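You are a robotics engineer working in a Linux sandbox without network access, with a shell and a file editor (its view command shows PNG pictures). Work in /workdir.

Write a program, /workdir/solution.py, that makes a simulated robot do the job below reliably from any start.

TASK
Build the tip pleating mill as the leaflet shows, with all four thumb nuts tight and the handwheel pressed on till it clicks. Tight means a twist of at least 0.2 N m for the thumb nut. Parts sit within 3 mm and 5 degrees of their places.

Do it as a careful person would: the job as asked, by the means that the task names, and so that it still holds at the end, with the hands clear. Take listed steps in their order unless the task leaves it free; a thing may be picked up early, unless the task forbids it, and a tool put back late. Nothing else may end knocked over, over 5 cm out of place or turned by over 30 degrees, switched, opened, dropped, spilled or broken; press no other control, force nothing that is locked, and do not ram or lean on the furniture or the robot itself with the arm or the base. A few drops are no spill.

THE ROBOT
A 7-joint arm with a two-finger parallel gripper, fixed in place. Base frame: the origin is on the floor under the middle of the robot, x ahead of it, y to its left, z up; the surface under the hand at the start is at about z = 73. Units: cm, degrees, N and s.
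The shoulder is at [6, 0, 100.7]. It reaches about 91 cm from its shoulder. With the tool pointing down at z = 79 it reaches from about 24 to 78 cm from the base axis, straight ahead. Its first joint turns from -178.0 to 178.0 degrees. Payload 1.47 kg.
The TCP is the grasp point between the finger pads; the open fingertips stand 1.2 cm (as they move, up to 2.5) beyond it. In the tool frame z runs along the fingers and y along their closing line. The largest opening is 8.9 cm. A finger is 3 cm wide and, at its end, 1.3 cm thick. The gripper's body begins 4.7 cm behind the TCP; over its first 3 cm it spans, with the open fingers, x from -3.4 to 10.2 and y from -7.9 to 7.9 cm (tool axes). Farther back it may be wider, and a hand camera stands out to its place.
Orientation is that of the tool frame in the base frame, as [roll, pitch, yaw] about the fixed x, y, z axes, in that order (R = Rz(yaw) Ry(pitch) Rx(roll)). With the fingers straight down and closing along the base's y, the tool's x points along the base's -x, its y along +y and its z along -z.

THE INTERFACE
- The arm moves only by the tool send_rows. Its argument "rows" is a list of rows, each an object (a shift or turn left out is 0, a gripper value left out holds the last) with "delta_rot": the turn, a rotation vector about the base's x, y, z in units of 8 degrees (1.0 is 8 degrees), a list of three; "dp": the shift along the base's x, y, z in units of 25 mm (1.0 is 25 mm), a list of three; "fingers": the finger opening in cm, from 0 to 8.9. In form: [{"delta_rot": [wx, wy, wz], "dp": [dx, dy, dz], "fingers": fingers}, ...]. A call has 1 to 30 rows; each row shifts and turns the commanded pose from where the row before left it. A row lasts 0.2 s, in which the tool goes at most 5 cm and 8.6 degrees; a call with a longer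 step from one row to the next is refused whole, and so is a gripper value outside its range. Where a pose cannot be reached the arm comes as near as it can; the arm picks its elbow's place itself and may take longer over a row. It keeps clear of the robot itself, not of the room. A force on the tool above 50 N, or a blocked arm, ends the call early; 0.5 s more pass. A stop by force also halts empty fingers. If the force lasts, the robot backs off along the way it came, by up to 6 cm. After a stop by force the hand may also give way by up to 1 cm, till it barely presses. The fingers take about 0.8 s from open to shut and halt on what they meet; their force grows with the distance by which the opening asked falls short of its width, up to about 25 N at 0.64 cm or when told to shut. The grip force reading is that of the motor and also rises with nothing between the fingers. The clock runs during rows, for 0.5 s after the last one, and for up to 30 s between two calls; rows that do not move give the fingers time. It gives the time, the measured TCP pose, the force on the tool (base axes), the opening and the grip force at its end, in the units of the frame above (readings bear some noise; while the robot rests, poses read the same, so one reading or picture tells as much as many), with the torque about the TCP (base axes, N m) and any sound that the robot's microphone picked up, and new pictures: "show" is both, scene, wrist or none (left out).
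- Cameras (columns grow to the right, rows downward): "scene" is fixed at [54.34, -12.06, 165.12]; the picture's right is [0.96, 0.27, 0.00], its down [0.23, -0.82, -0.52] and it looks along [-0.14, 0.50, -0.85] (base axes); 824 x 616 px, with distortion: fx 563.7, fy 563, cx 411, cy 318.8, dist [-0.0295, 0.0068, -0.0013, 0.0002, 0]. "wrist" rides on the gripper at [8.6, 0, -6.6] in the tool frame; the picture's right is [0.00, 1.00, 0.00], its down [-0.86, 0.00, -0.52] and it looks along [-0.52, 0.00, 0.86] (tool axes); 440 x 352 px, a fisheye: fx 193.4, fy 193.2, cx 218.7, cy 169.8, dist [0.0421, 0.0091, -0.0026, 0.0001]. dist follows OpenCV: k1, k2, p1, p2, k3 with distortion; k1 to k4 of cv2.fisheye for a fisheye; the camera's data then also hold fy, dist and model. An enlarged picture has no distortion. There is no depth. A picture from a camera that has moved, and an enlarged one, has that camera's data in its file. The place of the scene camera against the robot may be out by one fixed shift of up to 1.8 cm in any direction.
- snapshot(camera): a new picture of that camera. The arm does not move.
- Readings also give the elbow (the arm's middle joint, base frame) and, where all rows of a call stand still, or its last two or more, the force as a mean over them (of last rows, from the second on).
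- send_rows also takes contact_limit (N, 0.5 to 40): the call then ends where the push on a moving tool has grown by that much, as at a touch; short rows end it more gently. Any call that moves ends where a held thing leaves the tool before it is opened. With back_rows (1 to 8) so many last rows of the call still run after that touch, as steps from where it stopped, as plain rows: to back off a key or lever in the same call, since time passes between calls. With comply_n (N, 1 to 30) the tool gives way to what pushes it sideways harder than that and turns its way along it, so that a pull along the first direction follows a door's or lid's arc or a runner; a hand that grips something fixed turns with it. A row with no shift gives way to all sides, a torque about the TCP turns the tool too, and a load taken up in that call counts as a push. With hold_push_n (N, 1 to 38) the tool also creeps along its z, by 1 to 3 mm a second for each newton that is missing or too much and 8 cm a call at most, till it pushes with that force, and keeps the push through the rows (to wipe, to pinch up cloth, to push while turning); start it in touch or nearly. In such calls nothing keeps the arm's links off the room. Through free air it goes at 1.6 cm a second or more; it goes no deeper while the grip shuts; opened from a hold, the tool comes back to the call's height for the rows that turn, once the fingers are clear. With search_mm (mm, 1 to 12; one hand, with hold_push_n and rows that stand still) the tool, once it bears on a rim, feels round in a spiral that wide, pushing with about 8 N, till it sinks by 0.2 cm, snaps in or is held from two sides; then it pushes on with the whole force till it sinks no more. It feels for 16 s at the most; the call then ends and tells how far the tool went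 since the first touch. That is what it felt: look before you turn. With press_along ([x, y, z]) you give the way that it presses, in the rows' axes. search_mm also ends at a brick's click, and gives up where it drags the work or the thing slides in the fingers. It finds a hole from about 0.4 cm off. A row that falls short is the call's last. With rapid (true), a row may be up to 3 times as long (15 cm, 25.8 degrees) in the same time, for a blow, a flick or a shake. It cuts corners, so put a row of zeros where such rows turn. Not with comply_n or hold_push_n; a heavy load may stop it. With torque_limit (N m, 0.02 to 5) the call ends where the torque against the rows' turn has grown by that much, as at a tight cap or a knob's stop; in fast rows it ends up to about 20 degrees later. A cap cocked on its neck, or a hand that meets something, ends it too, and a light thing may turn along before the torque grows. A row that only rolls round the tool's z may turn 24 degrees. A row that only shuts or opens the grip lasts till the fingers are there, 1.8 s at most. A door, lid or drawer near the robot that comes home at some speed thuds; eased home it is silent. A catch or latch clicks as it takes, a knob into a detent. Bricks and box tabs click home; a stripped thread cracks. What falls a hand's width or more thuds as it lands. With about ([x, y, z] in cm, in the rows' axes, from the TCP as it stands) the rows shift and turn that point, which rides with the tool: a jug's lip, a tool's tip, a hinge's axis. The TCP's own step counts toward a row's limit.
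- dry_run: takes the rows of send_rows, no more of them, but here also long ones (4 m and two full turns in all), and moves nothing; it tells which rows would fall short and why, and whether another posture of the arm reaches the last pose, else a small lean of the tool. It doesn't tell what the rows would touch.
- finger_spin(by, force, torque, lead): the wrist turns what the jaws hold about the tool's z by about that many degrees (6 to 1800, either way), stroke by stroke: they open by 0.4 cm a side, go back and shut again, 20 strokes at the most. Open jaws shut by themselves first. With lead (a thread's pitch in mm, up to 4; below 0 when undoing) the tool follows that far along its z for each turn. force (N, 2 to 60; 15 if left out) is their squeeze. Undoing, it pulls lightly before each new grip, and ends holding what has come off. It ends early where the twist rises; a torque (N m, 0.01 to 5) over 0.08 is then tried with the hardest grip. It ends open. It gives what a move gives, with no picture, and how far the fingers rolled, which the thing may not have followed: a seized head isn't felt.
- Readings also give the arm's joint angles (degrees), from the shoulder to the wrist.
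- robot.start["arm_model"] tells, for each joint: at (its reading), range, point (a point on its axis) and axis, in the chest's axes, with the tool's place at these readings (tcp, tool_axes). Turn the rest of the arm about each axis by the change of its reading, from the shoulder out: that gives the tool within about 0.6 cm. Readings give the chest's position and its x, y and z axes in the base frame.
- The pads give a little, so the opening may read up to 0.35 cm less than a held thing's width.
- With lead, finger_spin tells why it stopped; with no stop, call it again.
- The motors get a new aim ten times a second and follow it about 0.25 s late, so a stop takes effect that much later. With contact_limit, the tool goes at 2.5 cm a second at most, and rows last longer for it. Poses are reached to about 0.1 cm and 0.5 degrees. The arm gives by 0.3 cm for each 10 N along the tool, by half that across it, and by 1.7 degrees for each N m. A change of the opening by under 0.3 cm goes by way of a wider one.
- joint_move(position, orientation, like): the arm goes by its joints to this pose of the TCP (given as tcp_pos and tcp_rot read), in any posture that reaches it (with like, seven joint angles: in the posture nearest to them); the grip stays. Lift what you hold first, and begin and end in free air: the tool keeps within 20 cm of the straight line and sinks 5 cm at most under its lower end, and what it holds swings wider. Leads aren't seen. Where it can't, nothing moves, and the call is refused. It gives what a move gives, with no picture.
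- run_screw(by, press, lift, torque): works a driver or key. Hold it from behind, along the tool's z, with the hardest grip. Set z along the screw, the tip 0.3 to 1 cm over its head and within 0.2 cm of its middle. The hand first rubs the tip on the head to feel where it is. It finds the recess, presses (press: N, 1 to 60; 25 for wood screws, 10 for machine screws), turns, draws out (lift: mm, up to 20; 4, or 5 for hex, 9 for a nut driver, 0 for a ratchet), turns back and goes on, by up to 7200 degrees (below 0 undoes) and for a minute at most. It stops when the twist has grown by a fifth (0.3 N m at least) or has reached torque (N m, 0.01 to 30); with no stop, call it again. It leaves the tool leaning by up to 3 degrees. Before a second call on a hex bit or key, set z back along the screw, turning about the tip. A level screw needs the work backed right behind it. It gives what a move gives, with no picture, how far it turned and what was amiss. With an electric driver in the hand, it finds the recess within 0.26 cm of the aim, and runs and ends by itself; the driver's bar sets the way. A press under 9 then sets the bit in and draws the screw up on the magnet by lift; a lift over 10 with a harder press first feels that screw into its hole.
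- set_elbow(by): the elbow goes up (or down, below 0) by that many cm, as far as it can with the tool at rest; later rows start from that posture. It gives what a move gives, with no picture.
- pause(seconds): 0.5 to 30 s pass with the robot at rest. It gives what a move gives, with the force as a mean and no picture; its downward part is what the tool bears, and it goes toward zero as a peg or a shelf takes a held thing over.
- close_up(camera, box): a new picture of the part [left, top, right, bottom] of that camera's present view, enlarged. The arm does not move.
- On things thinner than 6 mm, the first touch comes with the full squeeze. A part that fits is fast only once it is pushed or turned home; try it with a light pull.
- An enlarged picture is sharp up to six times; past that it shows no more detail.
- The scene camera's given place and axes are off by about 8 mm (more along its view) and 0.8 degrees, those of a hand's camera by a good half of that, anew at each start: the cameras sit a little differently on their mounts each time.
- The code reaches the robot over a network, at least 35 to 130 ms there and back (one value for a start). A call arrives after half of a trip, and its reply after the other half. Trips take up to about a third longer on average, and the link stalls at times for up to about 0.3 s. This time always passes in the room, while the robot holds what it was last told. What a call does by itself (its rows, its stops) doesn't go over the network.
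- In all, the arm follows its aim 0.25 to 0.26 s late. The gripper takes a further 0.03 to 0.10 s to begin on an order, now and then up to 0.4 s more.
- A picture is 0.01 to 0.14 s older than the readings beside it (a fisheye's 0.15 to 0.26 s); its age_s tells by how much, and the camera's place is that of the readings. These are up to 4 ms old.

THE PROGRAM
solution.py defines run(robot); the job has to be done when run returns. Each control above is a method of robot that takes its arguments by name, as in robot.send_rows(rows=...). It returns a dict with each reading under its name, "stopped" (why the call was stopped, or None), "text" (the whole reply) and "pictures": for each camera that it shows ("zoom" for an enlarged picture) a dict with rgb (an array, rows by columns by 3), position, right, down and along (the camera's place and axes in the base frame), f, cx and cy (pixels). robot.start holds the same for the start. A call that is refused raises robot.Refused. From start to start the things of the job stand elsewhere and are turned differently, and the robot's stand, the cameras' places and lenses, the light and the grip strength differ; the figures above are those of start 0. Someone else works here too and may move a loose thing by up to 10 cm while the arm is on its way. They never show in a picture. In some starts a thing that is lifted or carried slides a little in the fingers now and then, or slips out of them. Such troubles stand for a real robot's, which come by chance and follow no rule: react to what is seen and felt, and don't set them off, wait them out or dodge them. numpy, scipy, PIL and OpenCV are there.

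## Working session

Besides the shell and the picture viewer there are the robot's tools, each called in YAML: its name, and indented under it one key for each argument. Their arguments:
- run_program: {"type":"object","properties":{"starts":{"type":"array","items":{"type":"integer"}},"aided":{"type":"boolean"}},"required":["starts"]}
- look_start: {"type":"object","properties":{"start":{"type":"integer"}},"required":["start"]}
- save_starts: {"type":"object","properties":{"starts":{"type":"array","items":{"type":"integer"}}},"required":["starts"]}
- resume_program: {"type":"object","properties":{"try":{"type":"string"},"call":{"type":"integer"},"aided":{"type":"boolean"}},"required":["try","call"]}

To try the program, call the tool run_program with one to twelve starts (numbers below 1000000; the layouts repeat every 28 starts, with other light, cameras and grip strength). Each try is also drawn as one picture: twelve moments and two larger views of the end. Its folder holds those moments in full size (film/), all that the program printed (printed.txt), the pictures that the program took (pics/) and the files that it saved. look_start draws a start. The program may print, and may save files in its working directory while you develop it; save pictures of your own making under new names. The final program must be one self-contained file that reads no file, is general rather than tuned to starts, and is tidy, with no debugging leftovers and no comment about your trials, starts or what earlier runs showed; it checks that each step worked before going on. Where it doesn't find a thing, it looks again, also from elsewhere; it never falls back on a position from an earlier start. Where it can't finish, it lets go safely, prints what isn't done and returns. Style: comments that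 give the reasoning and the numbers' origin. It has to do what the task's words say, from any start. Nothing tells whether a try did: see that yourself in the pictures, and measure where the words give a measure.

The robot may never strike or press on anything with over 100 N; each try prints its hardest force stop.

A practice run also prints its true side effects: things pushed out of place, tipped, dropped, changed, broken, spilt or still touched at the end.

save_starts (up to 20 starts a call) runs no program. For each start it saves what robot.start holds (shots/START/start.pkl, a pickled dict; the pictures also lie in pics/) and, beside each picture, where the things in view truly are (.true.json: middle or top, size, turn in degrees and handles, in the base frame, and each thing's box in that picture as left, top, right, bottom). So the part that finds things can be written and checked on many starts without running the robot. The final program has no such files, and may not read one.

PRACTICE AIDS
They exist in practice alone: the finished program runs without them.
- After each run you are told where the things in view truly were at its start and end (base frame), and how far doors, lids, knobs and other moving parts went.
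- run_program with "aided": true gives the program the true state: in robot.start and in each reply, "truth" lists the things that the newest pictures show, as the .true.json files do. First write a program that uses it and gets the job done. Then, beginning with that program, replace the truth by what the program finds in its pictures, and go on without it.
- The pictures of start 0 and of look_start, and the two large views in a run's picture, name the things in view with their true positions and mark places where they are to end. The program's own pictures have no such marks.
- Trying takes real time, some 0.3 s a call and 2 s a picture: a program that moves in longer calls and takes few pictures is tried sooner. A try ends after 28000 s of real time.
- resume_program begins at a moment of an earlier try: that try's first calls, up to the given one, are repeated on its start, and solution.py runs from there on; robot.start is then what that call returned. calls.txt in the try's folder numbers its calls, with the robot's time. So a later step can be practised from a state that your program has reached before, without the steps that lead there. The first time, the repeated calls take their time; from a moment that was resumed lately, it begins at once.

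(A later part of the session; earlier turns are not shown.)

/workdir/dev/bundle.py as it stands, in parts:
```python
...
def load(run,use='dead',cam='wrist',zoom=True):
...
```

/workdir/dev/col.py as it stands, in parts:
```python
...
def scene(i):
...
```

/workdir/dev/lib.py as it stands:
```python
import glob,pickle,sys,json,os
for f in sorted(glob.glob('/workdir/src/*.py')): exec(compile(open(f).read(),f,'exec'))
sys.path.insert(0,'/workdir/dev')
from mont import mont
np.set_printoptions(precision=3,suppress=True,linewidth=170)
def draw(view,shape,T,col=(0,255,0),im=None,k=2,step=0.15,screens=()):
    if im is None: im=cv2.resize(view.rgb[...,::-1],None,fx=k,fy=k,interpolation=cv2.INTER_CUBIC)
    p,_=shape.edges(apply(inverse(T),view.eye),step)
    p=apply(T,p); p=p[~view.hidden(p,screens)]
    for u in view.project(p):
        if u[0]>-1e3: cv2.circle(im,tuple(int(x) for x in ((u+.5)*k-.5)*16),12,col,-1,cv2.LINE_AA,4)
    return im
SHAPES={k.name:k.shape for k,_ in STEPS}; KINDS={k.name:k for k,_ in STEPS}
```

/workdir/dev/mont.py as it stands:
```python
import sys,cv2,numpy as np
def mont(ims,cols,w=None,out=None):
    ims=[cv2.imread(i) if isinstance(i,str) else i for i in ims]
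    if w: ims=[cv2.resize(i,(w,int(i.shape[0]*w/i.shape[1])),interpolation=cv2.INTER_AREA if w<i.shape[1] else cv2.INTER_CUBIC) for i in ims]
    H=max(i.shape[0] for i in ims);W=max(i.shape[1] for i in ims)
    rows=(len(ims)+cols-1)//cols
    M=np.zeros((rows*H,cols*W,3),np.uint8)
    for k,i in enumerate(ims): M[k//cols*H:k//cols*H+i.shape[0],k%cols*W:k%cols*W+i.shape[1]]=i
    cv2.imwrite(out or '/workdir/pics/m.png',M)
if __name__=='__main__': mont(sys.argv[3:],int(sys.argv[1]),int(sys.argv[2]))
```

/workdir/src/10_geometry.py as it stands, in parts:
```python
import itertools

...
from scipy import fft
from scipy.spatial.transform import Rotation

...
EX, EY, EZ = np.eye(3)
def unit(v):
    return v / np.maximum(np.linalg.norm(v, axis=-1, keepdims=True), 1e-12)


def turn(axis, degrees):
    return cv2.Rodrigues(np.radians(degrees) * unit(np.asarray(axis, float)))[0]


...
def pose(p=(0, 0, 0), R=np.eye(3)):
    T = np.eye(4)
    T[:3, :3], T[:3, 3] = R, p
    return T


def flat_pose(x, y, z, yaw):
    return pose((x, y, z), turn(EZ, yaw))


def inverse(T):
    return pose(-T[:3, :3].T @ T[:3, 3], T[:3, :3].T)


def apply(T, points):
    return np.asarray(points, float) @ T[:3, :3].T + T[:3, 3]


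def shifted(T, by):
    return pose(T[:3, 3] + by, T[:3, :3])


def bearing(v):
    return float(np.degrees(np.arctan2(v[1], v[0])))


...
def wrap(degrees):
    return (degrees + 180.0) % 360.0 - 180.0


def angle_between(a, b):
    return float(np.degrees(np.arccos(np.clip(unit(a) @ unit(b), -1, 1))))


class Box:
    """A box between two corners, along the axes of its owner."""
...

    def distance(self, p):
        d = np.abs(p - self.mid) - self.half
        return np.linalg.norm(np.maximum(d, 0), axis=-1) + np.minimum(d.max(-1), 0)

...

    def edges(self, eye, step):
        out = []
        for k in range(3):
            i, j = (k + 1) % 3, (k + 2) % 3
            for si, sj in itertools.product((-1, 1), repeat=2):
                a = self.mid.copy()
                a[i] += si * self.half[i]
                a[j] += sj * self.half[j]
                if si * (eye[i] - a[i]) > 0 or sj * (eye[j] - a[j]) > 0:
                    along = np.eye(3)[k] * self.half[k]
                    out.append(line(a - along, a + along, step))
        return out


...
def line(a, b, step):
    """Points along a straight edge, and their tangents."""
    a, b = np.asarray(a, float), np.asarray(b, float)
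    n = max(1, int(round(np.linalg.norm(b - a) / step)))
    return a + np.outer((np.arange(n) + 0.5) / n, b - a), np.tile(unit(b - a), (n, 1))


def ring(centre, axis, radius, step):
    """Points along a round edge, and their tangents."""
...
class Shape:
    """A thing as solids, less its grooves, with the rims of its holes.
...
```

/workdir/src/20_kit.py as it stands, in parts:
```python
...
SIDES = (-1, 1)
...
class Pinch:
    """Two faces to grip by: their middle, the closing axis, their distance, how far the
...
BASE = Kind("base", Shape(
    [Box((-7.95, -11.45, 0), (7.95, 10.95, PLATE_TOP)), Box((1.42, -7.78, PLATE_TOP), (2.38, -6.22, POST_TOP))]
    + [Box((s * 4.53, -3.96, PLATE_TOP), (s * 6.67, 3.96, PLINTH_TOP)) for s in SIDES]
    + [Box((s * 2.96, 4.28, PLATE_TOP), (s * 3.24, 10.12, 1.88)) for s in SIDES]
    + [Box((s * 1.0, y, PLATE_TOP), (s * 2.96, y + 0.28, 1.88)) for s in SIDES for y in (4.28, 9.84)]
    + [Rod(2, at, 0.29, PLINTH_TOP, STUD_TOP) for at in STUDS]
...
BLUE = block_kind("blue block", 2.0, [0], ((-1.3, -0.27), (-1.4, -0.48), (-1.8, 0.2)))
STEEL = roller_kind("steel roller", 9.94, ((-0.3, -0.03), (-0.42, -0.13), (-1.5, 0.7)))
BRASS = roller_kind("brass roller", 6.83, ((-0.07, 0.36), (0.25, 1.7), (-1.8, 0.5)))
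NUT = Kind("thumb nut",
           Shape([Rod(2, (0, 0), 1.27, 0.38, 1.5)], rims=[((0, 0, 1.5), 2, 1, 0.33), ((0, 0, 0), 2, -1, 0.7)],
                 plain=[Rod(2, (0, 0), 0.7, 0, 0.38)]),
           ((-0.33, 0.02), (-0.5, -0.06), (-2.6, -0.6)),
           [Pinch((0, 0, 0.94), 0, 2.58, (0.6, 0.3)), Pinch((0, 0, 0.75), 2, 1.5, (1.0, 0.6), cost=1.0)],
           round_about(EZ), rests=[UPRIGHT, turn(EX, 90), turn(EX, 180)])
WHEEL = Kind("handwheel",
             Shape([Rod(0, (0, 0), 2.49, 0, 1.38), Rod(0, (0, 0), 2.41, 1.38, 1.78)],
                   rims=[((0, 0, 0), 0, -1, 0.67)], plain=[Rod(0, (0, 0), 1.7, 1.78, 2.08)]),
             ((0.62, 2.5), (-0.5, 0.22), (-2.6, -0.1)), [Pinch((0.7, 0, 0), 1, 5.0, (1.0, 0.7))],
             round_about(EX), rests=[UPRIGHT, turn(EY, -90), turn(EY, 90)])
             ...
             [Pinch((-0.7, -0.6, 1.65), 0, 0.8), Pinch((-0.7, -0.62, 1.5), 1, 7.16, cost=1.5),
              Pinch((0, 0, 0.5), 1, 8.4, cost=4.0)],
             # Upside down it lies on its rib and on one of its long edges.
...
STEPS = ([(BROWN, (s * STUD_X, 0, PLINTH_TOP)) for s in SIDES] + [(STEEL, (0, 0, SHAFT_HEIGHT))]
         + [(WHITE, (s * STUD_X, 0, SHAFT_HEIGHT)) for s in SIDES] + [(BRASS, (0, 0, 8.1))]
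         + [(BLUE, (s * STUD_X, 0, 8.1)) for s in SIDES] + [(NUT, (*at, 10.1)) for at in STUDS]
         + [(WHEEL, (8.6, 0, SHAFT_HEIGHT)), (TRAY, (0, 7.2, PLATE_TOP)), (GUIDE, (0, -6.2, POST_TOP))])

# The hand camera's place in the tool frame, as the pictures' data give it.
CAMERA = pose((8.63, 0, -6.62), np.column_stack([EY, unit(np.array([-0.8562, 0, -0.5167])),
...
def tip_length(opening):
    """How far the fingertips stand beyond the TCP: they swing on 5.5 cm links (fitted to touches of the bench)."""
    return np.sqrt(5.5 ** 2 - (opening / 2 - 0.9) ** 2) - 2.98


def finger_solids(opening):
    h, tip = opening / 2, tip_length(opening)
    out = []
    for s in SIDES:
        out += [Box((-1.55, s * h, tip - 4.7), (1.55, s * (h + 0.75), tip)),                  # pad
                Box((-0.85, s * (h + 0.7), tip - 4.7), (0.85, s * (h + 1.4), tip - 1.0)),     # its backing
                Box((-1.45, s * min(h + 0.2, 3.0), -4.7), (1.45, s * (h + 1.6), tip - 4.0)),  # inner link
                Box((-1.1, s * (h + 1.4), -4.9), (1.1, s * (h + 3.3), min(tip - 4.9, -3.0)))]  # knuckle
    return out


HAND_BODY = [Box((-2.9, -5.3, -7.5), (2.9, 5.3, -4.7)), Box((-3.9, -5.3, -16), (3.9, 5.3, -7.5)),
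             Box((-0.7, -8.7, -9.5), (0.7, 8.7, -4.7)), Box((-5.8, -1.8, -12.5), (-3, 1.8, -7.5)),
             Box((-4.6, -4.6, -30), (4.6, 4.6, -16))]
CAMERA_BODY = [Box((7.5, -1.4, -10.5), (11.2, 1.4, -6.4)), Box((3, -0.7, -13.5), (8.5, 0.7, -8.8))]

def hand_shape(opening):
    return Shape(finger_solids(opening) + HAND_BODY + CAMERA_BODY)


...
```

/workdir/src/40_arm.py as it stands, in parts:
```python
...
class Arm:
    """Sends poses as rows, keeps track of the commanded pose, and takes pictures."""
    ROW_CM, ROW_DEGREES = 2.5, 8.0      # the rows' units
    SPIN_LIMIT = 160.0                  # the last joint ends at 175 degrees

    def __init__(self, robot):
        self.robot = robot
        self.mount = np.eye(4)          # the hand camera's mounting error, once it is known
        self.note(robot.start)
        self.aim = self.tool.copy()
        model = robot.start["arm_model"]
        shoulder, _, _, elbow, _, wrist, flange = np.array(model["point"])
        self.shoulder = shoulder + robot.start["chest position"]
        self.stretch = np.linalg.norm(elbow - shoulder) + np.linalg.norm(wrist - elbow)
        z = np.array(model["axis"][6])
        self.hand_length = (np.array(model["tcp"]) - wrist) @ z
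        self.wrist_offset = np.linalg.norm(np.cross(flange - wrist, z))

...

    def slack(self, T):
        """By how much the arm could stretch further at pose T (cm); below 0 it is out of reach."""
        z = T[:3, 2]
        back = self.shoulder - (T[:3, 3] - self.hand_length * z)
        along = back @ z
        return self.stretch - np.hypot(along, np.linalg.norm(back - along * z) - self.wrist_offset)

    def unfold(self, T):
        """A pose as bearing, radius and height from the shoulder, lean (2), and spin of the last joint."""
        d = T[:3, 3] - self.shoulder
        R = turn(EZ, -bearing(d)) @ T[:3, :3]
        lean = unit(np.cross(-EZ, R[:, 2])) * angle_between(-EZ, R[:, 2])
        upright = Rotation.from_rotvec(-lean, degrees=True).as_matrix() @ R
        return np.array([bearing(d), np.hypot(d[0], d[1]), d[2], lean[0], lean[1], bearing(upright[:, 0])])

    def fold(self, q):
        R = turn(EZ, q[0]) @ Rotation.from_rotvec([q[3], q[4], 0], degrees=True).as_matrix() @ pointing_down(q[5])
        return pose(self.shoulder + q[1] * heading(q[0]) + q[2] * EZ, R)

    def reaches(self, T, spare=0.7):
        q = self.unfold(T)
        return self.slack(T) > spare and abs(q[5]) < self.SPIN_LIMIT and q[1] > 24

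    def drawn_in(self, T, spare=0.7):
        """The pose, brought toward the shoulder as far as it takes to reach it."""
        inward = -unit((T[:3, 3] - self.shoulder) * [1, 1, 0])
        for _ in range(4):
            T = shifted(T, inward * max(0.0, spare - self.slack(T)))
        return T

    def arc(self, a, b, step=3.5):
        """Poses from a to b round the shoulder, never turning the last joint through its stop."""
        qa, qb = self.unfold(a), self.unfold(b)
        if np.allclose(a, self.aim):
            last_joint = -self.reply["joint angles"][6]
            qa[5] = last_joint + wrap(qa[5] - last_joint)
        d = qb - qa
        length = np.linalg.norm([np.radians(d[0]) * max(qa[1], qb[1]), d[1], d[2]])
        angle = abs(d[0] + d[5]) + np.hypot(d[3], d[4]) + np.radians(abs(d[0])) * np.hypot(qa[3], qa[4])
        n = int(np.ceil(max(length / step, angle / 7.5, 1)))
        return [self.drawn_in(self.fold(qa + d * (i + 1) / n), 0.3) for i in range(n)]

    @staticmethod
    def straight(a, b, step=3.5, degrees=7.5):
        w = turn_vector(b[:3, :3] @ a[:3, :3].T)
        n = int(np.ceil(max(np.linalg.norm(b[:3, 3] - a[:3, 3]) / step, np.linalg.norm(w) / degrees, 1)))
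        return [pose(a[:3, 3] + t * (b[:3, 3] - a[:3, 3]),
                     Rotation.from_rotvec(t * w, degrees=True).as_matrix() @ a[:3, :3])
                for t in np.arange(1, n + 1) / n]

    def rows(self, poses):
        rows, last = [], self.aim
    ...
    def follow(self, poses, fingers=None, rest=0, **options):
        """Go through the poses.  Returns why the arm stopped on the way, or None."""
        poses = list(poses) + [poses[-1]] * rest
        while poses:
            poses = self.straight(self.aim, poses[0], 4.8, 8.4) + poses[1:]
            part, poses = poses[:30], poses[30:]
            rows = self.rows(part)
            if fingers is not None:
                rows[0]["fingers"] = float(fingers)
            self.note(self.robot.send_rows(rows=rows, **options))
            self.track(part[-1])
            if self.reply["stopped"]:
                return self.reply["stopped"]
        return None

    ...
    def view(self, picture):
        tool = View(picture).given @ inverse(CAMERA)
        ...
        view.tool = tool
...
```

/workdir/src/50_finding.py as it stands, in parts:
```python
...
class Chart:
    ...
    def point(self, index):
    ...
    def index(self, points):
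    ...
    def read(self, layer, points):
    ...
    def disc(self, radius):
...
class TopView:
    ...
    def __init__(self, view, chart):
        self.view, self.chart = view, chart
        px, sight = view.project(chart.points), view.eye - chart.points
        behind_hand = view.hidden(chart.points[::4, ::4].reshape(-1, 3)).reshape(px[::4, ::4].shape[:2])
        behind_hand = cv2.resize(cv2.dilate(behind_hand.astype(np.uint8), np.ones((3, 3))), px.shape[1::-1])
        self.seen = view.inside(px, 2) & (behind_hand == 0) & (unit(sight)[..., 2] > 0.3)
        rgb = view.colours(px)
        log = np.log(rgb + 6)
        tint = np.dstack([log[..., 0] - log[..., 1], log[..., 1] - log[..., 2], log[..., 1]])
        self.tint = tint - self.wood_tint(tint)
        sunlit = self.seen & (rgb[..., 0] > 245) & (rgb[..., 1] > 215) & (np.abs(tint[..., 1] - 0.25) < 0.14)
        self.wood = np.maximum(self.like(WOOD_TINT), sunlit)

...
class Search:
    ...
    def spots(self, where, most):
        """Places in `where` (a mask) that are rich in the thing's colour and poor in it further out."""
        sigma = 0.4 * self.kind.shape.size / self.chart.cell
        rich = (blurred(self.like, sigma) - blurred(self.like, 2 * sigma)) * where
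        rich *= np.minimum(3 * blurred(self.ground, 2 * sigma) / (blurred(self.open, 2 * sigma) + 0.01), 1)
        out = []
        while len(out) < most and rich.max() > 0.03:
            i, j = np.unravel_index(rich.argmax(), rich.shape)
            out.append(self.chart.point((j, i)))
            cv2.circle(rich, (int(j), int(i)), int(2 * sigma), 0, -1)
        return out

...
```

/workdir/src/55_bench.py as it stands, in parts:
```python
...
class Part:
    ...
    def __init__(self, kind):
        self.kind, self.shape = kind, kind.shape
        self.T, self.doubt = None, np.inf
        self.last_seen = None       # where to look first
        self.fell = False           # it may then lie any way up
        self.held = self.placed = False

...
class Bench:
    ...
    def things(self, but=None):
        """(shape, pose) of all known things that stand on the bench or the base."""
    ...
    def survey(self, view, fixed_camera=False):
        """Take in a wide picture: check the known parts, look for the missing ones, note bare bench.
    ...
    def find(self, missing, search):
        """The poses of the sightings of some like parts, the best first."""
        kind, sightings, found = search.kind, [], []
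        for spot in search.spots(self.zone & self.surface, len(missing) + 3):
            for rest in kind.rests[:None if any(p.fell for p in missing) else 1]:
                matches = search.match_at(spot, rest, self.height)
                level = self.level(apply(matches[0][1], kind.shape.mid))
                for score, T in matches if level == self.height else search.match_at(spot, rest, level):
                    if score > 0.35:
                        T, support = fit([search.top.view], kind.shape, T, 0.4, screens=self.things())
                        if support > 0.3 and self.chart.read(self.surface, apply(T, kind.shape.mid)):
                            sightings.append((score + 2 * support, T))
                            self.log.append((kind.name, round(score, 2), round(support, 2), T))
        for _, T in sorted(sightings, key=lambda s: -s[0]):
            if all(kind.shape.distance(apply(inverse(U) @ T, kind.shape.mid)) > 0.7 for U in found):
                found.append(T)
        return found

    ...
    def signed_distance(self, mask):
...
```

View /workdir/pics/m.png

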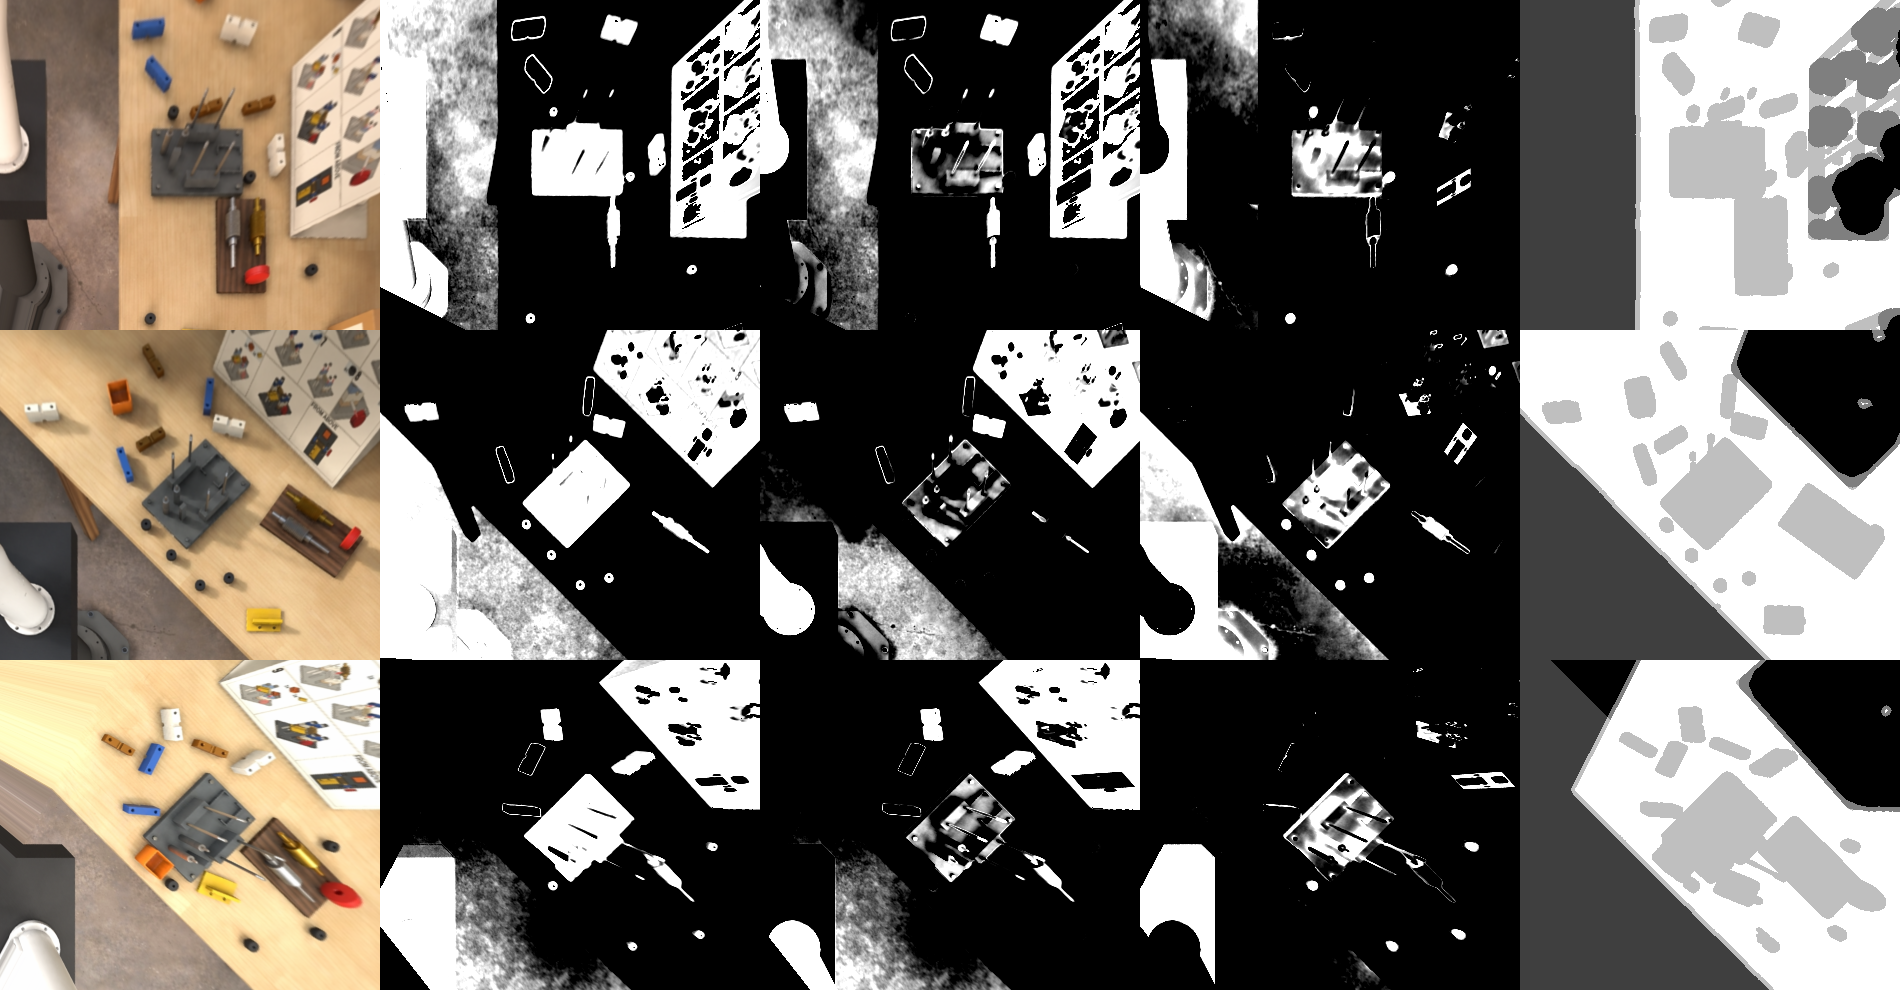

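```bash
cd /workdir; python - <<'E'
import pickle
s=pickle.load(open('/workdir/shots/3/start.pkl','rb')); print(s['arm_model']['range'])
s=open('/workdir/src/50_finding.py').read()
s=s.replace("""        sunlit = self.seen & (rgb[..., 0] > 245) & (rgb[..., 1] > 215) & (np.abs(tint[..., 1] - 0.25) < 0.14)
""","""        # In a patch of sun the wood's red is clipped; it is still yellower than anything white.
        sunlit = self.seen & (rgb[..., 0] > 248) & (self.tint[..., 0] < 0.05) & (np.abs(self.tint[..., 1]) < 0.11)
""")
open('/workdir/src/50_finding.py','w').write(s)
s=open('/workdir/src/20_kit.py').read()
s=s.replace("((-0.33, 0.02), (-0.5, -0.06), (-2.6, -0.6))","((-0.35, 0.03), (-0.55, -0.08), (-2.8, -0.45))")
a=s.index("def finger_solids"); b=s.index("    out = []\n    for s in SIDES:\n        out += [Box((-1.55")
s=s[:a]+"def finger_solids(opening, tip):\n    h = opening / 2\n"+s[b:]
a=s.index("def hand_shape")
s=s[:a]+'''@functools.lru_cache(None)
def hand_shape(width, play=0.0):
    """The hand round a thing of that width, the fingers opened by `play` but as long as when shut on it."""
    return Shape(finger_solids(min(width + play, WIDEST), tip_length(width)) + HAND_BODY + CAMERA_BODY)


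def hand_screen(opening):
    """What of the hand stands in the hand camera's view."""
    return Shape(finger_solids(opening, tip_length(opening)) + HAND_BODY[:3])
'''
s=s.replace("# The hand camera's place in","WIDEST = 8.9\n# The hand camera's place in")
s=s.replace("Pinch((0, 0, 0.5), 1, 8.4, cost=4.0)","Pinch((0, 0, 0.6), 1, 8.4, cost=4.0)")
open('/workdir/src/20_kit.py','w').write(s)
s=open('/workdir/src/10_geometry.py').read()
s=s.replace("import itertools","import functools\nimport itertools")
s=s.replace('''    def edges(self, eye, step):
        out = []
        for k in range(3):''','''    def skin(self, step):
        grid = np.stack(np.meshgrid(*[np.linspace(-h, h, int(2 * h / step) + 2) for h in self.half]), -1).reshape(-1, 3)
        return self.mid + grid[(np.abs(grid) > self.half - 1e-6).any(1)]

    def edges(self, eye, step):
        out = []
        for k in range(3):''')
s=s.replace('''    def edges(self, eye, step):
        axis, o = np.eye(3)[self.k], eye - self.mid''','''    def skin(self, step):
        rings = [(h, self.radius) for h in np.linspace(-self.half, self.half, int(2 * self.half / step) + 2)]
        rings += [(h, r) for h in (-self.half, self.half) for r in np.arange(0, self.radius, step)]
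        return np.vstack([ring(self.mid + h * np.eye(3)[self.k], self.k, r, step)[0] for h, r in rings])

    def edges(self, eye, step):
        axis, o = np.eye(3)[self.k], eye - self.mid''')
s=s.replace('''    def distance(self, p):
        return np.min([s.distance(p) for s in self.all], axis=0)
''','''    @functools.lru_cache(None)
    def skin(self, step):
        """Points all over its surface, no more than `step` apart."""
        return np.vstack([s.skin(step) for s in self.all])

    def distance(self, p):
        return np.min([s.distance(p) for s in self.all], axis=0)
''')
s=s.replace('''def angle_between(a, b):''','''def angle_apart(A, B):
    """The turn between two poses (or between many), in degrees."""
    return np.degrees(np.arccos(np.clip(((A * B)[..., :3, :3].sum((-1, -2)) - 1) / 2, -1, 1)))


def angle_between(a, b):''')
open('/workdir/src/10_geometry.py','w').write(s)

s=open('/workdir/src/40_arm.py').read()
a=s.index("    def slack(self, T):"); b=s.index("    def unfold(")
s=s[:a]+'''    def wrist(self, T):
        """Where the forearm ends at a pose of the tool (or at many)."""
        z = T[..., :3, 2]
        flange = T[..., :3, 3] - self.hand_length * z
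        back = self.shoulder - flange
        return flange + self.wrist_offset * unit(back - (back * z).sum(-1, keepdims=True) * z)

    def slack(self, T):
        """By how much the arm could stretch further at a pose; below 0 it is out of reach."""
        return self.stretch - np.linalg.norm(self.wrist(T) - self.shoulder, axis=-1)

    def spin(self, T):
        """The angle of the last joint at a pose: 0 with the camera on the side away from the robot."""
        x, y, outward = T[..., :3, 0], T[..., :3, 1], (self.wrist(T) - self.shoulder) * [1, 1, 0]
        return np.degrees(np.arctan2((outward * y).sum(-1), (outward * x).sum(-1)))

'''+s[b:]
a=s.index("    def reaches("); b=s.index("    def drawn_in(")
s=s[:a]+s[b:]
a=s.index("    def arc("); b=s.index("    @staticmethod\n    def straight")
s=s[:a]+'''    def line(self, a, b, step=3.5):
        """Poses on the way from a to b that keep 33 cm from the robot's axis and never turn the
        last joint through its stop."""
        qa, qb = self.unfold(a), self.unfold(b)
        last_joint = -self.reply["joint angles"][6]
        qa[5] = last_joint + wrap(qa[5] - last_joint)
        d = qb - qa
        angle = abs(wrap(d[0]) + d[5]) + np.hypot(d[3], d[4]) + np.radians(abs(wrap(d[0]))) * np.hypot(qa[3], qa[4])
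        n = int(np.ceil(max(np.linalg.norm(b[:3, 3] - a[:3, 3]) / step, angle / 7.0, 1)))
        poses = []
        for t in np.linspace(0, 1, n + 1):
            p, q = (1 - t) * a[:3, 3] + t * b[:3, 3] - self.shoulder, qa + t * d
            q[:2] = bearing(p), max(np.hypot(p[0], p[1]), min(33, qa[1], qb[1]))
            poses.append(self.fold(q))
        return poses

'''+s[b:]
s=s.replace('''        poses = list(poses) + [poses[-1]] * rest
        while poses:
            poses = self.straight(self.aim, poses[0], 4.8, 8.4) + poses[1:]
''','''        poses = [T for a, b in zip(poses, poses[1:]) for T in self.straight(a, b, 4.8, 8.4)] if False else list(poses)
        while poses:
            poses = self.straight(self.aim, poses[0], 4.8, 8.4) + poses[1:]
''').replace('''        poses = [T for a, b in zip(poses, poses[1:]) for T in self.straight(a, b, 4.8, 8.4)] if False else list(poses)
''','''        # A row may go 5 cm and 8.6 degrees at most.
        poses = poses[:1] + [T for a, b in zip(poses, poses[1:]) for T in self.straight(a, b, 4.8, 8.4)] + poses[-1:] * rest
''')
s=s.replace("    SPIN_LIMIT = 160.0                  # the last joint ends at 175 degrees\n","")
open('/workdir/src/40_arm.py','w').write(s)

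s=open('/workdir/src/55_bench.py').read()
s=s.replace("if support > 0.3 and self.chart","if score + 2 * support > 1.42 and self.chart")
s=s.replace("        self.fell = False ","        self.set_aside = 0          # how often it was put down to be gripped anew\n        self.fell = False ")
s+='''
    def relief(self, margin, but=None):
        """A chart of how high things stand above the bench, each widened by the margin."""
        heights = np.zeros(self.zone.shape, np.float32)
        solids = [apply(T, corners) for shape, T in self.things(but) for corners in shape.hulls]
        for corners in sorted(solids, key=lambda c: c[:, 2].max()):
            cells = np.rint(self.chart.index(corners)).astype(np.int32)
            cv2.fillConvexPoly(heights, cv2.convexHull(cells), float(corners[:, 2].max() - self.height))
        # The cartons are 15 cm tall; the leaflet leans back and is 27 cm tall.
        unknown = np.where(self.room_behind < 1, np.clip(15 - 2 * self.room_behind, 15, 27), 0)
        return np.maximum(cv2.dilate(heights, self.chart.disc(margin)), unknown)

    def free_spots(self, part, most=3):
        """Bare places near a part where the hand can stand upright over it."""
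        room = np.minimum(self.signed_distance(self.relief(0, part) > 0), self.room_on_wood) - part.shape.size
        cost = (np.linalg.norm(self.chart.points - part.middle, axis=-1) / 10 + np.maximum(7 - room, 0)
                + np.maximum(np.abs(self.radius - 54) - 8, 0) / 2 + np.maximum(12 - self.room_behind, 0) / 2)
        cost[(room < 1.5) | ~self.zone | ~self.wood | (self.radius > 68)] = np.inf
        spots = []
        while len(spots) < most and np.isfinite(cost.min()):
            i, j = np.unravel_index(cost.argmin(), cost.shape)
            spots.append(self.chart.point((j, i)))
            cost[np.linalg.norm(self.chart.points - spots[-1], axis=-1) < 8] = np.inf
        return spots
'''
open('/workdir/src/55_bench.py','w').write(s)
E
cat > src/60_planning.py <<'E'


# ----------------------------------------------------------------------------
# Choosing grasps and ways
# ----------------------------------------------------------------------------
PICK_PLAY, RELEASE_PLAY = 1.3, 0.8      # how much wider than a part the fingers open


@functools.lru_cache(None)
def grasps(kind):
    """All grasps of a kind of part: the tool's poses in the part's axes, the widths and the costs.

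    The hand may lean about the closing line and hold the part off the pads' middle; that lets
    a leaning hand pinch a low part with the corners of its pads.
    """
    out = []
    for pinch in kind.pinches:
        for side, lean, aside, depth in itertools.product(SIDES, range(0, 360, 15), (0, -0.45, 0.45, -0.9, 0.9), pinch.depths):
            y = side * np.eye(3)[pinch.axis]
            z = turn(y, lean) @ np.eye(3)[pinch.axis - 1]
            x = np.cross(y, z)
            tcp = pinch.middle - aside * x + (depth - tip_length(pinch.width)) * z
            out.append((pose(tcp, np.column_stack([x, y, z])), pinch.width,
                        pinch.cost + abs(aside) + 1.5 * (pinch.depths[0] - depth)))
    return [np.array(column) for column in zip(*out)]


class Plan:
    """Grip a part with the tool at `pick`; let go of it when it has the pose `goal`."""

    def __init__(self, pick, width, goal, cost, final):
        self.pick, self.width, self.goal, self.cost, self.final = pick, width, goal, cost, final


class Planner:
    """Plans for one part among the things as they are known now."""
    MOST_LEAN = 62          # beyond this the hand's body meets the bench, and the reach grows no more
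    MOST_SPIN = 160         # the last joint ends at 175 degrees

    def __init__(self, arm, bench, part):
        self.arm, self.bench, self.part, self.kind = arm, bench, part, part.kind
        self.cloud = np.vstack([apply(T, shape.skin(0.3)) for shape, T in bench.things(part)])
        self.cloud = self.cloud[self.cloud[:, 2] > bench.height + 0.1].astype(np.float32)

    def comfort(self, tools, width):
        """What each tool pose costs for its lean, its reach and its nearness to the bench and to
        unknown things; infinite where it can't be taken."""
        arm, bench = self.arm, self.bench
        lean = np.degrees(np.arccos(np.clip(-tools[:, 2, 2], -1, 1)))
        slack, spin = arm.slack(tools), np.abs(arm.spin(tools))
        inward = -(tools[:, :3, 2] * unit((tools[:, :3, 3] - arm.shoulder) * [1, 1, 0])).sum(1)
        cost = (lean / 25) ** 2 + 0.6 * np.maximum(2.5 - slack, 0) + np.maximum(spin - 130, 0) / 20 + 4 * np.maximum(inward, 0)
        ok = (lean < self.MOST_LEAN) & (slack > 0.3) & (spin < self.MOST_SPIN) & (np.abs(tools[:, 2, 1]) < 0.72)
        corners = hand_shape(width, PICK_PLAY).corners @ tools[ok, :3, :3].transpose(0, 2, 1) + tools[ok, None, :3, 3]
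        above = corners[..., 2] - bench.height
        room = bench.chart.read(bench.room_behind, corners) + np.maximum(above - 15, 0)
        cost[ok] += np.where(above.min(1) < 0.2, np.inf, 2 * np.maximum(1.5 - room.min(1), 0))
        return np.where(ok, cost, np.inf)

    def crowding(self, tool, width, play, own):
        """What a tool pose costs for the least gap between the things (the part itself at pose `own`)
        and the forearm or the hand, with the hand's way in along its z."""
        cloud = np.vstack([self.cloud, apply(own, self.part.shape.skin(0.3))])
        wrist = self.arm.wrist(tool)
        tall, along = cloud[cloud[:, 2] > wrist[2] - 9] - wrist, unit(self.arm.shoulder - wrist)
        if (np.linalg.norm(tall - np.outer(np.maximum(tall @ along, 0), along), axis=1) < 7).any():
            return np.inf
        q = apply(inverse(tool), cloud)
        q = q[(np.abs(q - [3, 0, -13]) < [9.5, 9.7, 16.5]).all(1)]
        gap = 0.8
        for box in hand_shape(width, play).all:
            d = q - box.mid
            gap = np.max([np.abs(d[:, 0]) - box.half[0], np.abs(d[:, 1]) - box.half[1], d[:, 2] - box.half[2]], axis=0).min(initial=gap)
            if gap < 0.12:
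                return np.inf
        return 4 * (0.8 - gap) ** 2 / 0.8

    def picks(self, most=1500):
        """Ways to grip the part where it lies, about in the order of their cost: (cost, tool pose, width)."""
        G, widths, costs = grasps(self.kind)
        tools = (self.part.T @ self.kind.alike[:, None] @ G).reshape(-1, 4, 4)
        widths, costs = np.tile(widths, len(self.kind.alike)), np.tile(costs, len(self.kind.alike))
        # Turns that leave the part as it was give the same tool pose more than once.
        keep = np.unique(np.round(np.column_stack([tools[:, :3].reshape(-1, 12), widths]), 3) + 0.0, axis=0, return_index=True)[1]
        tools, widths, costs = tools[keep], widths[keep], costs[keep]
        for width in set(widths):
            costs[widths == width] += self.comfort(tools[widths == width], width)
        costs += angle_apart(tools, self.arm.tool) / 200
        return [(costs[i], tools[i], widths[i]) for i in np.argsort(costs)[:most] if np.isfinite(costs[i])]

    def best_place(self, pick, width, goals, costs, limit, most_lean=MOST_LEAN):
        """The cheapest of some poses to bring the part to, if gripped at `pick`: (cost, pose)."""
        tools = goals @ inverse(self.part.T) @ pick
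        costs = costs + self.comfort(tools, width) + angle_apart(tools, pick) / 300
        costs[-tools[:, 2, 2] < np.cos(np.radians(most_lean))] = np.inf
        best = (limit, None)
        for i in np.argsort(costs)[:8]:
            if costs[i] < best[0]:
                cost = costs[i] + self.crowding(tools[i], width, RELEASE_PLAY, goals[i])
                if cost < best[0]:
                    best = (cost, goals[i])
        return best

    def best_plan(self, picks, goals, costs, final, limit=np.inf):
        # A nut is spun about the tool's z, so the tool stands upright over its stud.
        most_lean = self.MOST_LEAN if not final else 5 if self.kind is NUT else 47
        best, least = None, np.min(costs)
        for cost, pick, width in picks:
            if cost + least >= limit:
                break
            place_cost, goal = self.best_place(pick, width, goals, costs, limit - cost, most_lean)
            if goal is not None:
                cost += place_cost + self.crowding(pick, width, PICK_PLAY, self.part.T)
                if cost < limit:
                    best, limit = Plan(pick, width, goal, cost, final), cost - 0.05
        return best

    def asides(self, goal):
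        """Poses in which to put the part down on the way, and their costs: the nearer to the way
        that it stands in the mill, the better."""
        poses, costs = [], []
        for k, spot in enumerate(self.bench.free_spots(self.part)):
            for step, rest in enumerate(self.kind.rests):
                for yaw in range(0, 360, 30):
                    T = flat_pose(*spot, yaw) @ pose(-apply(rest, self.part.shape.mid) * [1, 1, 0]) @ rest
                    poses += list(T @ self.kind.alike)
                    turned = angle_apart(T, goal @ self.kind.alike).min()
                    costs += [4 + 0.5 * k + 12 * step + turned / 120] * len(self.kind.alike)
        return np.array(poses), np.array(costs)

    def plan(self, goal):
        """Straight to the goal if one grasp suits both ends; else to a free place, to be gripped anew."""
        picks = self.picks()
        direct = self.best_plan(picks, goal @ self.kind.alike, 0.0, True)
        if direct and (direct.cost < 6 or self.part.set_aside):
            return direct
        poses, costs = self.asides(goal)
        aside = len(poses) and self.best_plan(picks, poses, costs, False, direct.cost if direct else np.inf)
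        return aside or direct


def way_over(arm, bench, goal, load=None):
    """Poses from here to the goal, raised so that the hand and its load (points in the tool's axes)
    pass 2.5 cm from everything.  It stays low where it can, so that nothing has far to fall."""
    poses = arm.line(arm.aim, goal)
    points = np.vstack([hand_shape(round(arm.opening, 1)).skin(2.0), *([] if load is None else [load])])
    relief = bench.height + bench.relief(2.5) + 2.5
    lifts = np.array([max(0, (bench.chart.read(relief, p) - p[:, 2]).max()) for p in (apply(T, points) for T in poses)])
    if not lifts.any():
        return [arm.drawn_in(T, 0.3) for T in poses]
    # Rise a row early, come down a row late, and leave no dip between two obstacles.
    z = np.array([T[2, 3] for T in poses]) + maximum_filter1d(lifts, 3)
    z = np.minimum(np.maximum.accumulate(z), np.maximum.accumulate(z[::-1])[::-1])
    rows = np.arange(len(z))
    z = (z - 3.0 * np.abs(rows[:, None] - rows)).max(1)
    raised = [arm.drawn_in(shifted(T, (height - T[2, 3]) * EZ), 0.3) for T, height in zip(poses, z)]
    return arm.straight(arm.aim, raised[0]) + raised + raised[-1:] + arm.straight(raised[-1], goal)
E
sed -i 's/^from scipy.spatial.transform/from scipy.ndimage import maximum_filter1d\nfrom scipy.spatial.transform/' src/10_geometry.py
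cat > dev/p1.py <<'E'
exec(open('/workdir/dev/col.py').read().split("if __name__")[0])
import time
cv2.setNumThreads(1)
bases=pickle.load(open('/workdir/dev/bases.pkl','rb'))
class R: pass
for i in map(int,sys.argv[1:]):
    v,th,s=scene(i); r=R(); r.start=s; arm=Arm(r)
    b=Bench(bases[i],arm.shoulder); b.survey(v,True)
    th=list(th)
    for p in b.parts:
        k=[j for j,t in enumerate(th) if t[0]==p.kind.name][0]; p.T=th.pop(k)[1]
        if p.kind not in (STEEL,BRASS,WHEEL): p.T[2,3]=73
    out=[];t=time.time();tm=0
    for p,(k,at) in zip(b.parts,STEPS):
        goal=b.base@pose(at); o=k.name[:3]
        for n in range(4):
            t0=time.time(); pl=Planner(arm,b,p).plan(goal); tm=max(tm,time.time()-t0)
            if pl is None: o+=' NONE r%.0f'%np.hypot(p.T[0,3]-6,p.T[1,3]); break
            tl=pl.goal@inverse(p.T)@pl.pick
            l1,l2=angle_between(pl.pick[:3,2],-EZ),angle_between(tl[:3,2],-EZ)
            if l1>1 or l2>1 or not pl.final or pl.cost>4: o+=' [%s r%.0f w%.1f l%.0f/%.0f s%.1f c%.0f]'%('D' if pl.final else 'A',np.hypot(p.T[0,3]-6,p.T[1,3]),pl.width,l1,l2,arm.slack(pl.pick),pl.cost)
            p.T=pl.goal; arm.tool=tl; p.set_aside+=1
            if pl.final: break
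        p.T=goal; p.placed=True
        if len(o)>3: out.append(o)
    print(i,'%.0fs/%.0f'%(time.time()-t,tm),' '.join(out),flush=True)
E
timeout 550 python dev/p1.py 0 3
```

```text
[[-175.0, 175.0], [-116.0, 118.0], [-175.0, 175.0], [-3.0, 181.0], [-175.0, 175.0], [-95.0, 178.0], [-175.0, 175.0]]
0 23s/6 bro [A r72 w1.8 l15/15 s5.7 c8] bro [A r72 w7.6 l15/15 s6.4 c11] whi [D r76 w7.6 l15/15 s3.5 c7] bra [D r72 w3.0 l15/0 s6.8 c6] blu [D r79 w1.8 l15/15 s0.5 c6] blu [D r55 w1.8 l15/15 s11.1 c7] han [D r74 w5.0 l15/0 s4.0 c3] fee [A r59 w0.8 l0/0 s13.1 c7]
3 21s/7 whi [D r83 w1.8 l45/45 s0.5 c19] thu [A r76 w2.6 l15/15 s2.7 c6]
```

```bash
cd /workdir; python - <<'E'
s=open('/workdir/src/60_planning.py').read()
s=s.replace('''    def comfort(self, tools, width):
        """What each tool pose costs for its lean, its reach and its nearness to the bench and to
        unknown things; infinite where it can't be taken."""''','''    def comfort(self, tools, width, fair_lean=25):
        """What each tool pose costs for its lean, its reach and its nearness to the bench and to
        unknown things; infinite where it can't be taken."""''').replace("(lean / 25) ** 2","(lean / fair_lean) ** 2")
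s=s.replace("goals, costs, limit, most_lean=MOST_LEAN):","goals, costs, limit, final):")
s=s.replace('''        costs = costs + self.comfort(tools, width) + angle_apart(tools, pick) / 300
        costs[-tools[:, 2, 2] < np.cos(np.radians(most_lean))] = np.inf
''','''        # A part goes in best with the tool upright; a nut only so, as it is spun about the tool's z.
        fair_lean = 50 if not final else 1 if self.kind is NUT else 12
        costs = costs + self.comfort(tools, width, fair_lean) + angle_apart(tools, pick) / 300
''')
s=s.replace('''        # A nut is spun about the tool's z, so the tool stands upright over its stud.
        most_lean = self.MOST_LEAN if not final else 5 if self.kind is NUT else 47
''','').replace("limit - cost, most_lean)","limit - cost, final)").replace("final, limit=np.inf):","final, limit):")
s=s.replace("0.0, True)","0.0, True, 30)").replace("direct.cost if direct else np.inf","direct.cost if direct else 100")
open('/workdir/src/60_planning.py','w').write(s)
s=open('/workdir/dev/p1.py').read()
s=s.replace("            p.T=pl.goal;","""            if os.environ.get('V'):
                P=Planner(arm,b,p); rm=lambda t:b.chart.read(b.room_behind,apply(t,hand_shape(pl.width,1.3).corners)).min()
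                print(k.name,pl.final,'%.1f'%pl.cost,np.round([P.comfort(pl.pick[None],pl.width)[0],P.crowding(pl.pick,pl.width,1.3,p.T),P.comfort(tl[None],pl.width,12)[0],P.crowding(tl,pl.width,.8,pl.goal),rm(pl.pick),arm.spin(pl.pick),arm.spin(tl),pl.width],1),(inverse(p.T)@pl.pick)[:3,3])
            p.T=pl.goal;""")
open('/workdir/dev/p1.py','w').write(s)
E
V=1 timeout 550 python dev/p1.py 0
```

```text
brown block False 7.5 [  0.8   0.1   1.6   0.8   2.3 138.8 123.6   1.8] [0.    0.652 3.184]
brown block True 3.9 [  0.    0.1   0.    1.7  23.6 129.6  -7.1   1.8] [0.   0.   3.27]
brown block False 10.3 [   1.2    0.1    1.6    0.8    1.7 -147.1 -103.9    7.6] [0.438 0.    2.386]
brown block True 3.8 [  0.    0.1   0.    1.7  22.9 -20.4   4.6   1.8] [0.   0.   3.27]
steel roller True 1.7 [  0.    0.3   0.    0.9   4.3 100.   88.7   3. ] [0.   0.   1.49]
white block True 2.3 [ 0.   0.1  0.   0.8 18.9  0.4 -7.1  1.8] [0.   0.   3.72]
white block False 7.9 [ 0.4  0.1  1.6  0.8 10.5 21.7 52.7  7.6] [-0.283  0.     2.556]
white block True 2.4 [  0.    0.1   0.    0.8  13.7 -42.8   4.6   1.8] [0.   0.   3.72]
brass roller True 6.6 [  2.2   2.1   0.    0.9   0.6 100.8  89.2   3. ] [ 0.45  -0.463  1.729]
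blue block True 7.6 [  1.6   0.1   1.6   2.    5.5 -22.7  -8.5   1.8] [0.    1.087 3.318]
blue block True 7.8 [ 1.3  0.1  2.6  1.9 11.3 25.4  4.1  1.8] [-0.    -0.652  3.434]
thumb nut True 0.9 [ 0.   0.1  0.   0.7 11.2 36.3 -6.8  2.6] [0.    0.    2.846]
thumb nut True 0.8 [ 0.   0.1  0.   0.7 23.2 22.1  4.4  2.6] [0.    0.    2.846]
thumb nut True 1.1 [ 0.   0.4  0.   0.7 24.5  1.7 -7.5  2.6] [0.    0.    2.846]
thumb nut True 2.0 [   0.     0.3    0.     0.7   17.7  -87.7 -100.2    2.6] [0.    0.    3.146]
handwheel True 2.7 [  0.4   0.5   0.    0.8   5.7 -68.5 -80.7   5. ] [ 1.6   -0.332  1.238]
catch tray True 3.0 [   0.5    0.1    0.     0.8    2.3 -138.7   -1.1    5.6] [0.    0.45  3.391]
feed guide False 6.5 [   0.     0.3    0.1    0.8   14.   -14.6 -132.6    0.8] [-0.7   -0.6    3.547]
feed guide True 3.3 [ 0.   0.1  0.   0.8 13.6 47.4 -2.3  0.8] [-0.7   -0.6    4.147]
0 25s/7 bro [A r72 w1.8 l15/15 s5.7 c8] bro [A r72 w7.6 l15/15 s6.4 c10] whi [A r76 w7.6 l15/15 s2.7 c8] bra [D r72 w3.0 l15/0 s6.8 c7] blu [D r79 w1.8 l15/15 s0.5 c8] blu [D r55 w1.8 l15/15 s11.1 c8] han [D r74 w5.0 l15/0 s4.0 c3] fee [A r59 w0.8 l0/0 s13.1 c7]
```

```bash
cd /workdir; cat > /tmp/t.py <<'E'
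exec(open('/workdir/dev/lib.py').read())
G,w,c=grasps(BLUE)
i=[i for i in range(len(G)) if G[i][2,2]<-.99 and abs(G[i][1,3])<.01 and w[i]==1.8]
for j in i[:4]:
    tool=pose((5.6,0,8.1))@G[j]
    for k,at in STEPS[:6]:
        q=apply(inverse(tool)@pose(at),k.shape.skin(.3)); print(G[j][:3,3],k.name,hand_shape(1.8,.8).distance(q).min().round(2),end=';')
    print()
E
python /tmp/t.py | cut -c1-400
```

```text
[ 0.   -0.    2.52] brown block 8.6;[ 0.   -0.    2.52] brown block 3.03;[ 0.   -0.    2.52] steel roller 1.6;[ 0.   -0.    2.52] white block 7.4;[ 0.   -0.    2.52] white block 0.41;[ 0.   -0.    2.52] brass roller -0.37;
[ 0.   -0.    2.92] brown block 8.79;[ 0.   -0.    2.92] brown block 3.42;[ 0.   -0.    2.92] steel roller 1.98;[ 0.   -0.    2.92] white block 7.74;[ 0.   -0.    2.92] white block 0.57;[ 0.   -0.    2.92] brass roller -0.37;
[ 0.   -0.    3.22] brown block 8.94;[ 0.   -0.    3.22] brown block 3.72;[ 0.   -0.    3.22] steel roller 2.27;[ 0.   -0.    3.22] white block 7.8;[ 0.   -0.    3.22] white block 0.81;[ 0.   -0.    3.22] brass roller -0.1;
[ 0.   -0.    3.52] brown block 9.11;[ 0.   -0.    3.52] brown block 4.02;[ 0.   -0.    3.52] steel roller 2.56;[ 0.   -0.    3.52] white block 7.87;[ 0.   -0.    3.52] white block 1.08;[ 0.   -0.    3.52] brass roller 0.2;
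```

```bash
cd /workdir; cat > /tmp/t.py <<'E'
exec(open('/workdir/dev/lib.py').read())
G,w,c=grasps(BLUE)
i=[i for i in range(len(G)) if G[i][2,2]<-.99 and abs(G[i][1,3])<.01 and w[i]==1.8]
tool=pose((5.6,0,8.1))@G[i[3]]
for k,at in [(BASE,(0,0,0))]+STEPS[:7]:
    q=apply(inverse(tool)@pose(at),k.shape.skin(.3))
    g=[]
    for box in hand_shape(1.8,.8).all:
        d=q-box.mid; g.append(np.max([np.abs(d[:, 0]) - box.half[0], np.abs(d[:, 1]) - box.half[1], d[:, 2] - box.half[2]], axis=0).min())
    print(k.name,np.round(g,2))
E
python /tmp/t.py | cut -c1-400
```

```text
base [ 1.1   1.8   1.75  3.27  1.1   1.8   1.75  3.27  4.97  7.77  4.97  7.77 16.27  6.67  9.07]
brown block [11.61 12.31 11.81 13.01  8.26  7.61  8.    9.52 11.22 14.02 11.22 14.02 22.52 12.92 15.32]
brown block [ 4.    5.    8.    9.52  4.    5.    8.    9.52 11.22 14.02 11.22 14.02 22.52 12.92 15.32]
steel roller [ 3.2   4.2   6.5   8.02  2.5   3.5   6.5   8.02  9.72 12.52  9.72 12.52 21.02 11.42 13.82]
white block [11.61 12.31 11.81 13.01  8.26  7.61  7.41  6.52  8.22 11.02  8.22 11.02 19.52  9.92 12.32]
white block [ 1.    2.    5.    6.52  1.    2.    5.    6.52  8.22 11.02  8.22 11.02 19.52  9.92 12.32]
brass roller [ 0.51  1.51  4.1   5.3   0.2   0.5   3.5   5.02  6.72  9.52  6.72  9.52 18.02  8.42 10.82]
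blue block [11.61 12.31 11.81 13.01  8.26  7.61  7.41  5.71  6.22  9.02  6.22  9.02 17.52  8.91 10.32]
```

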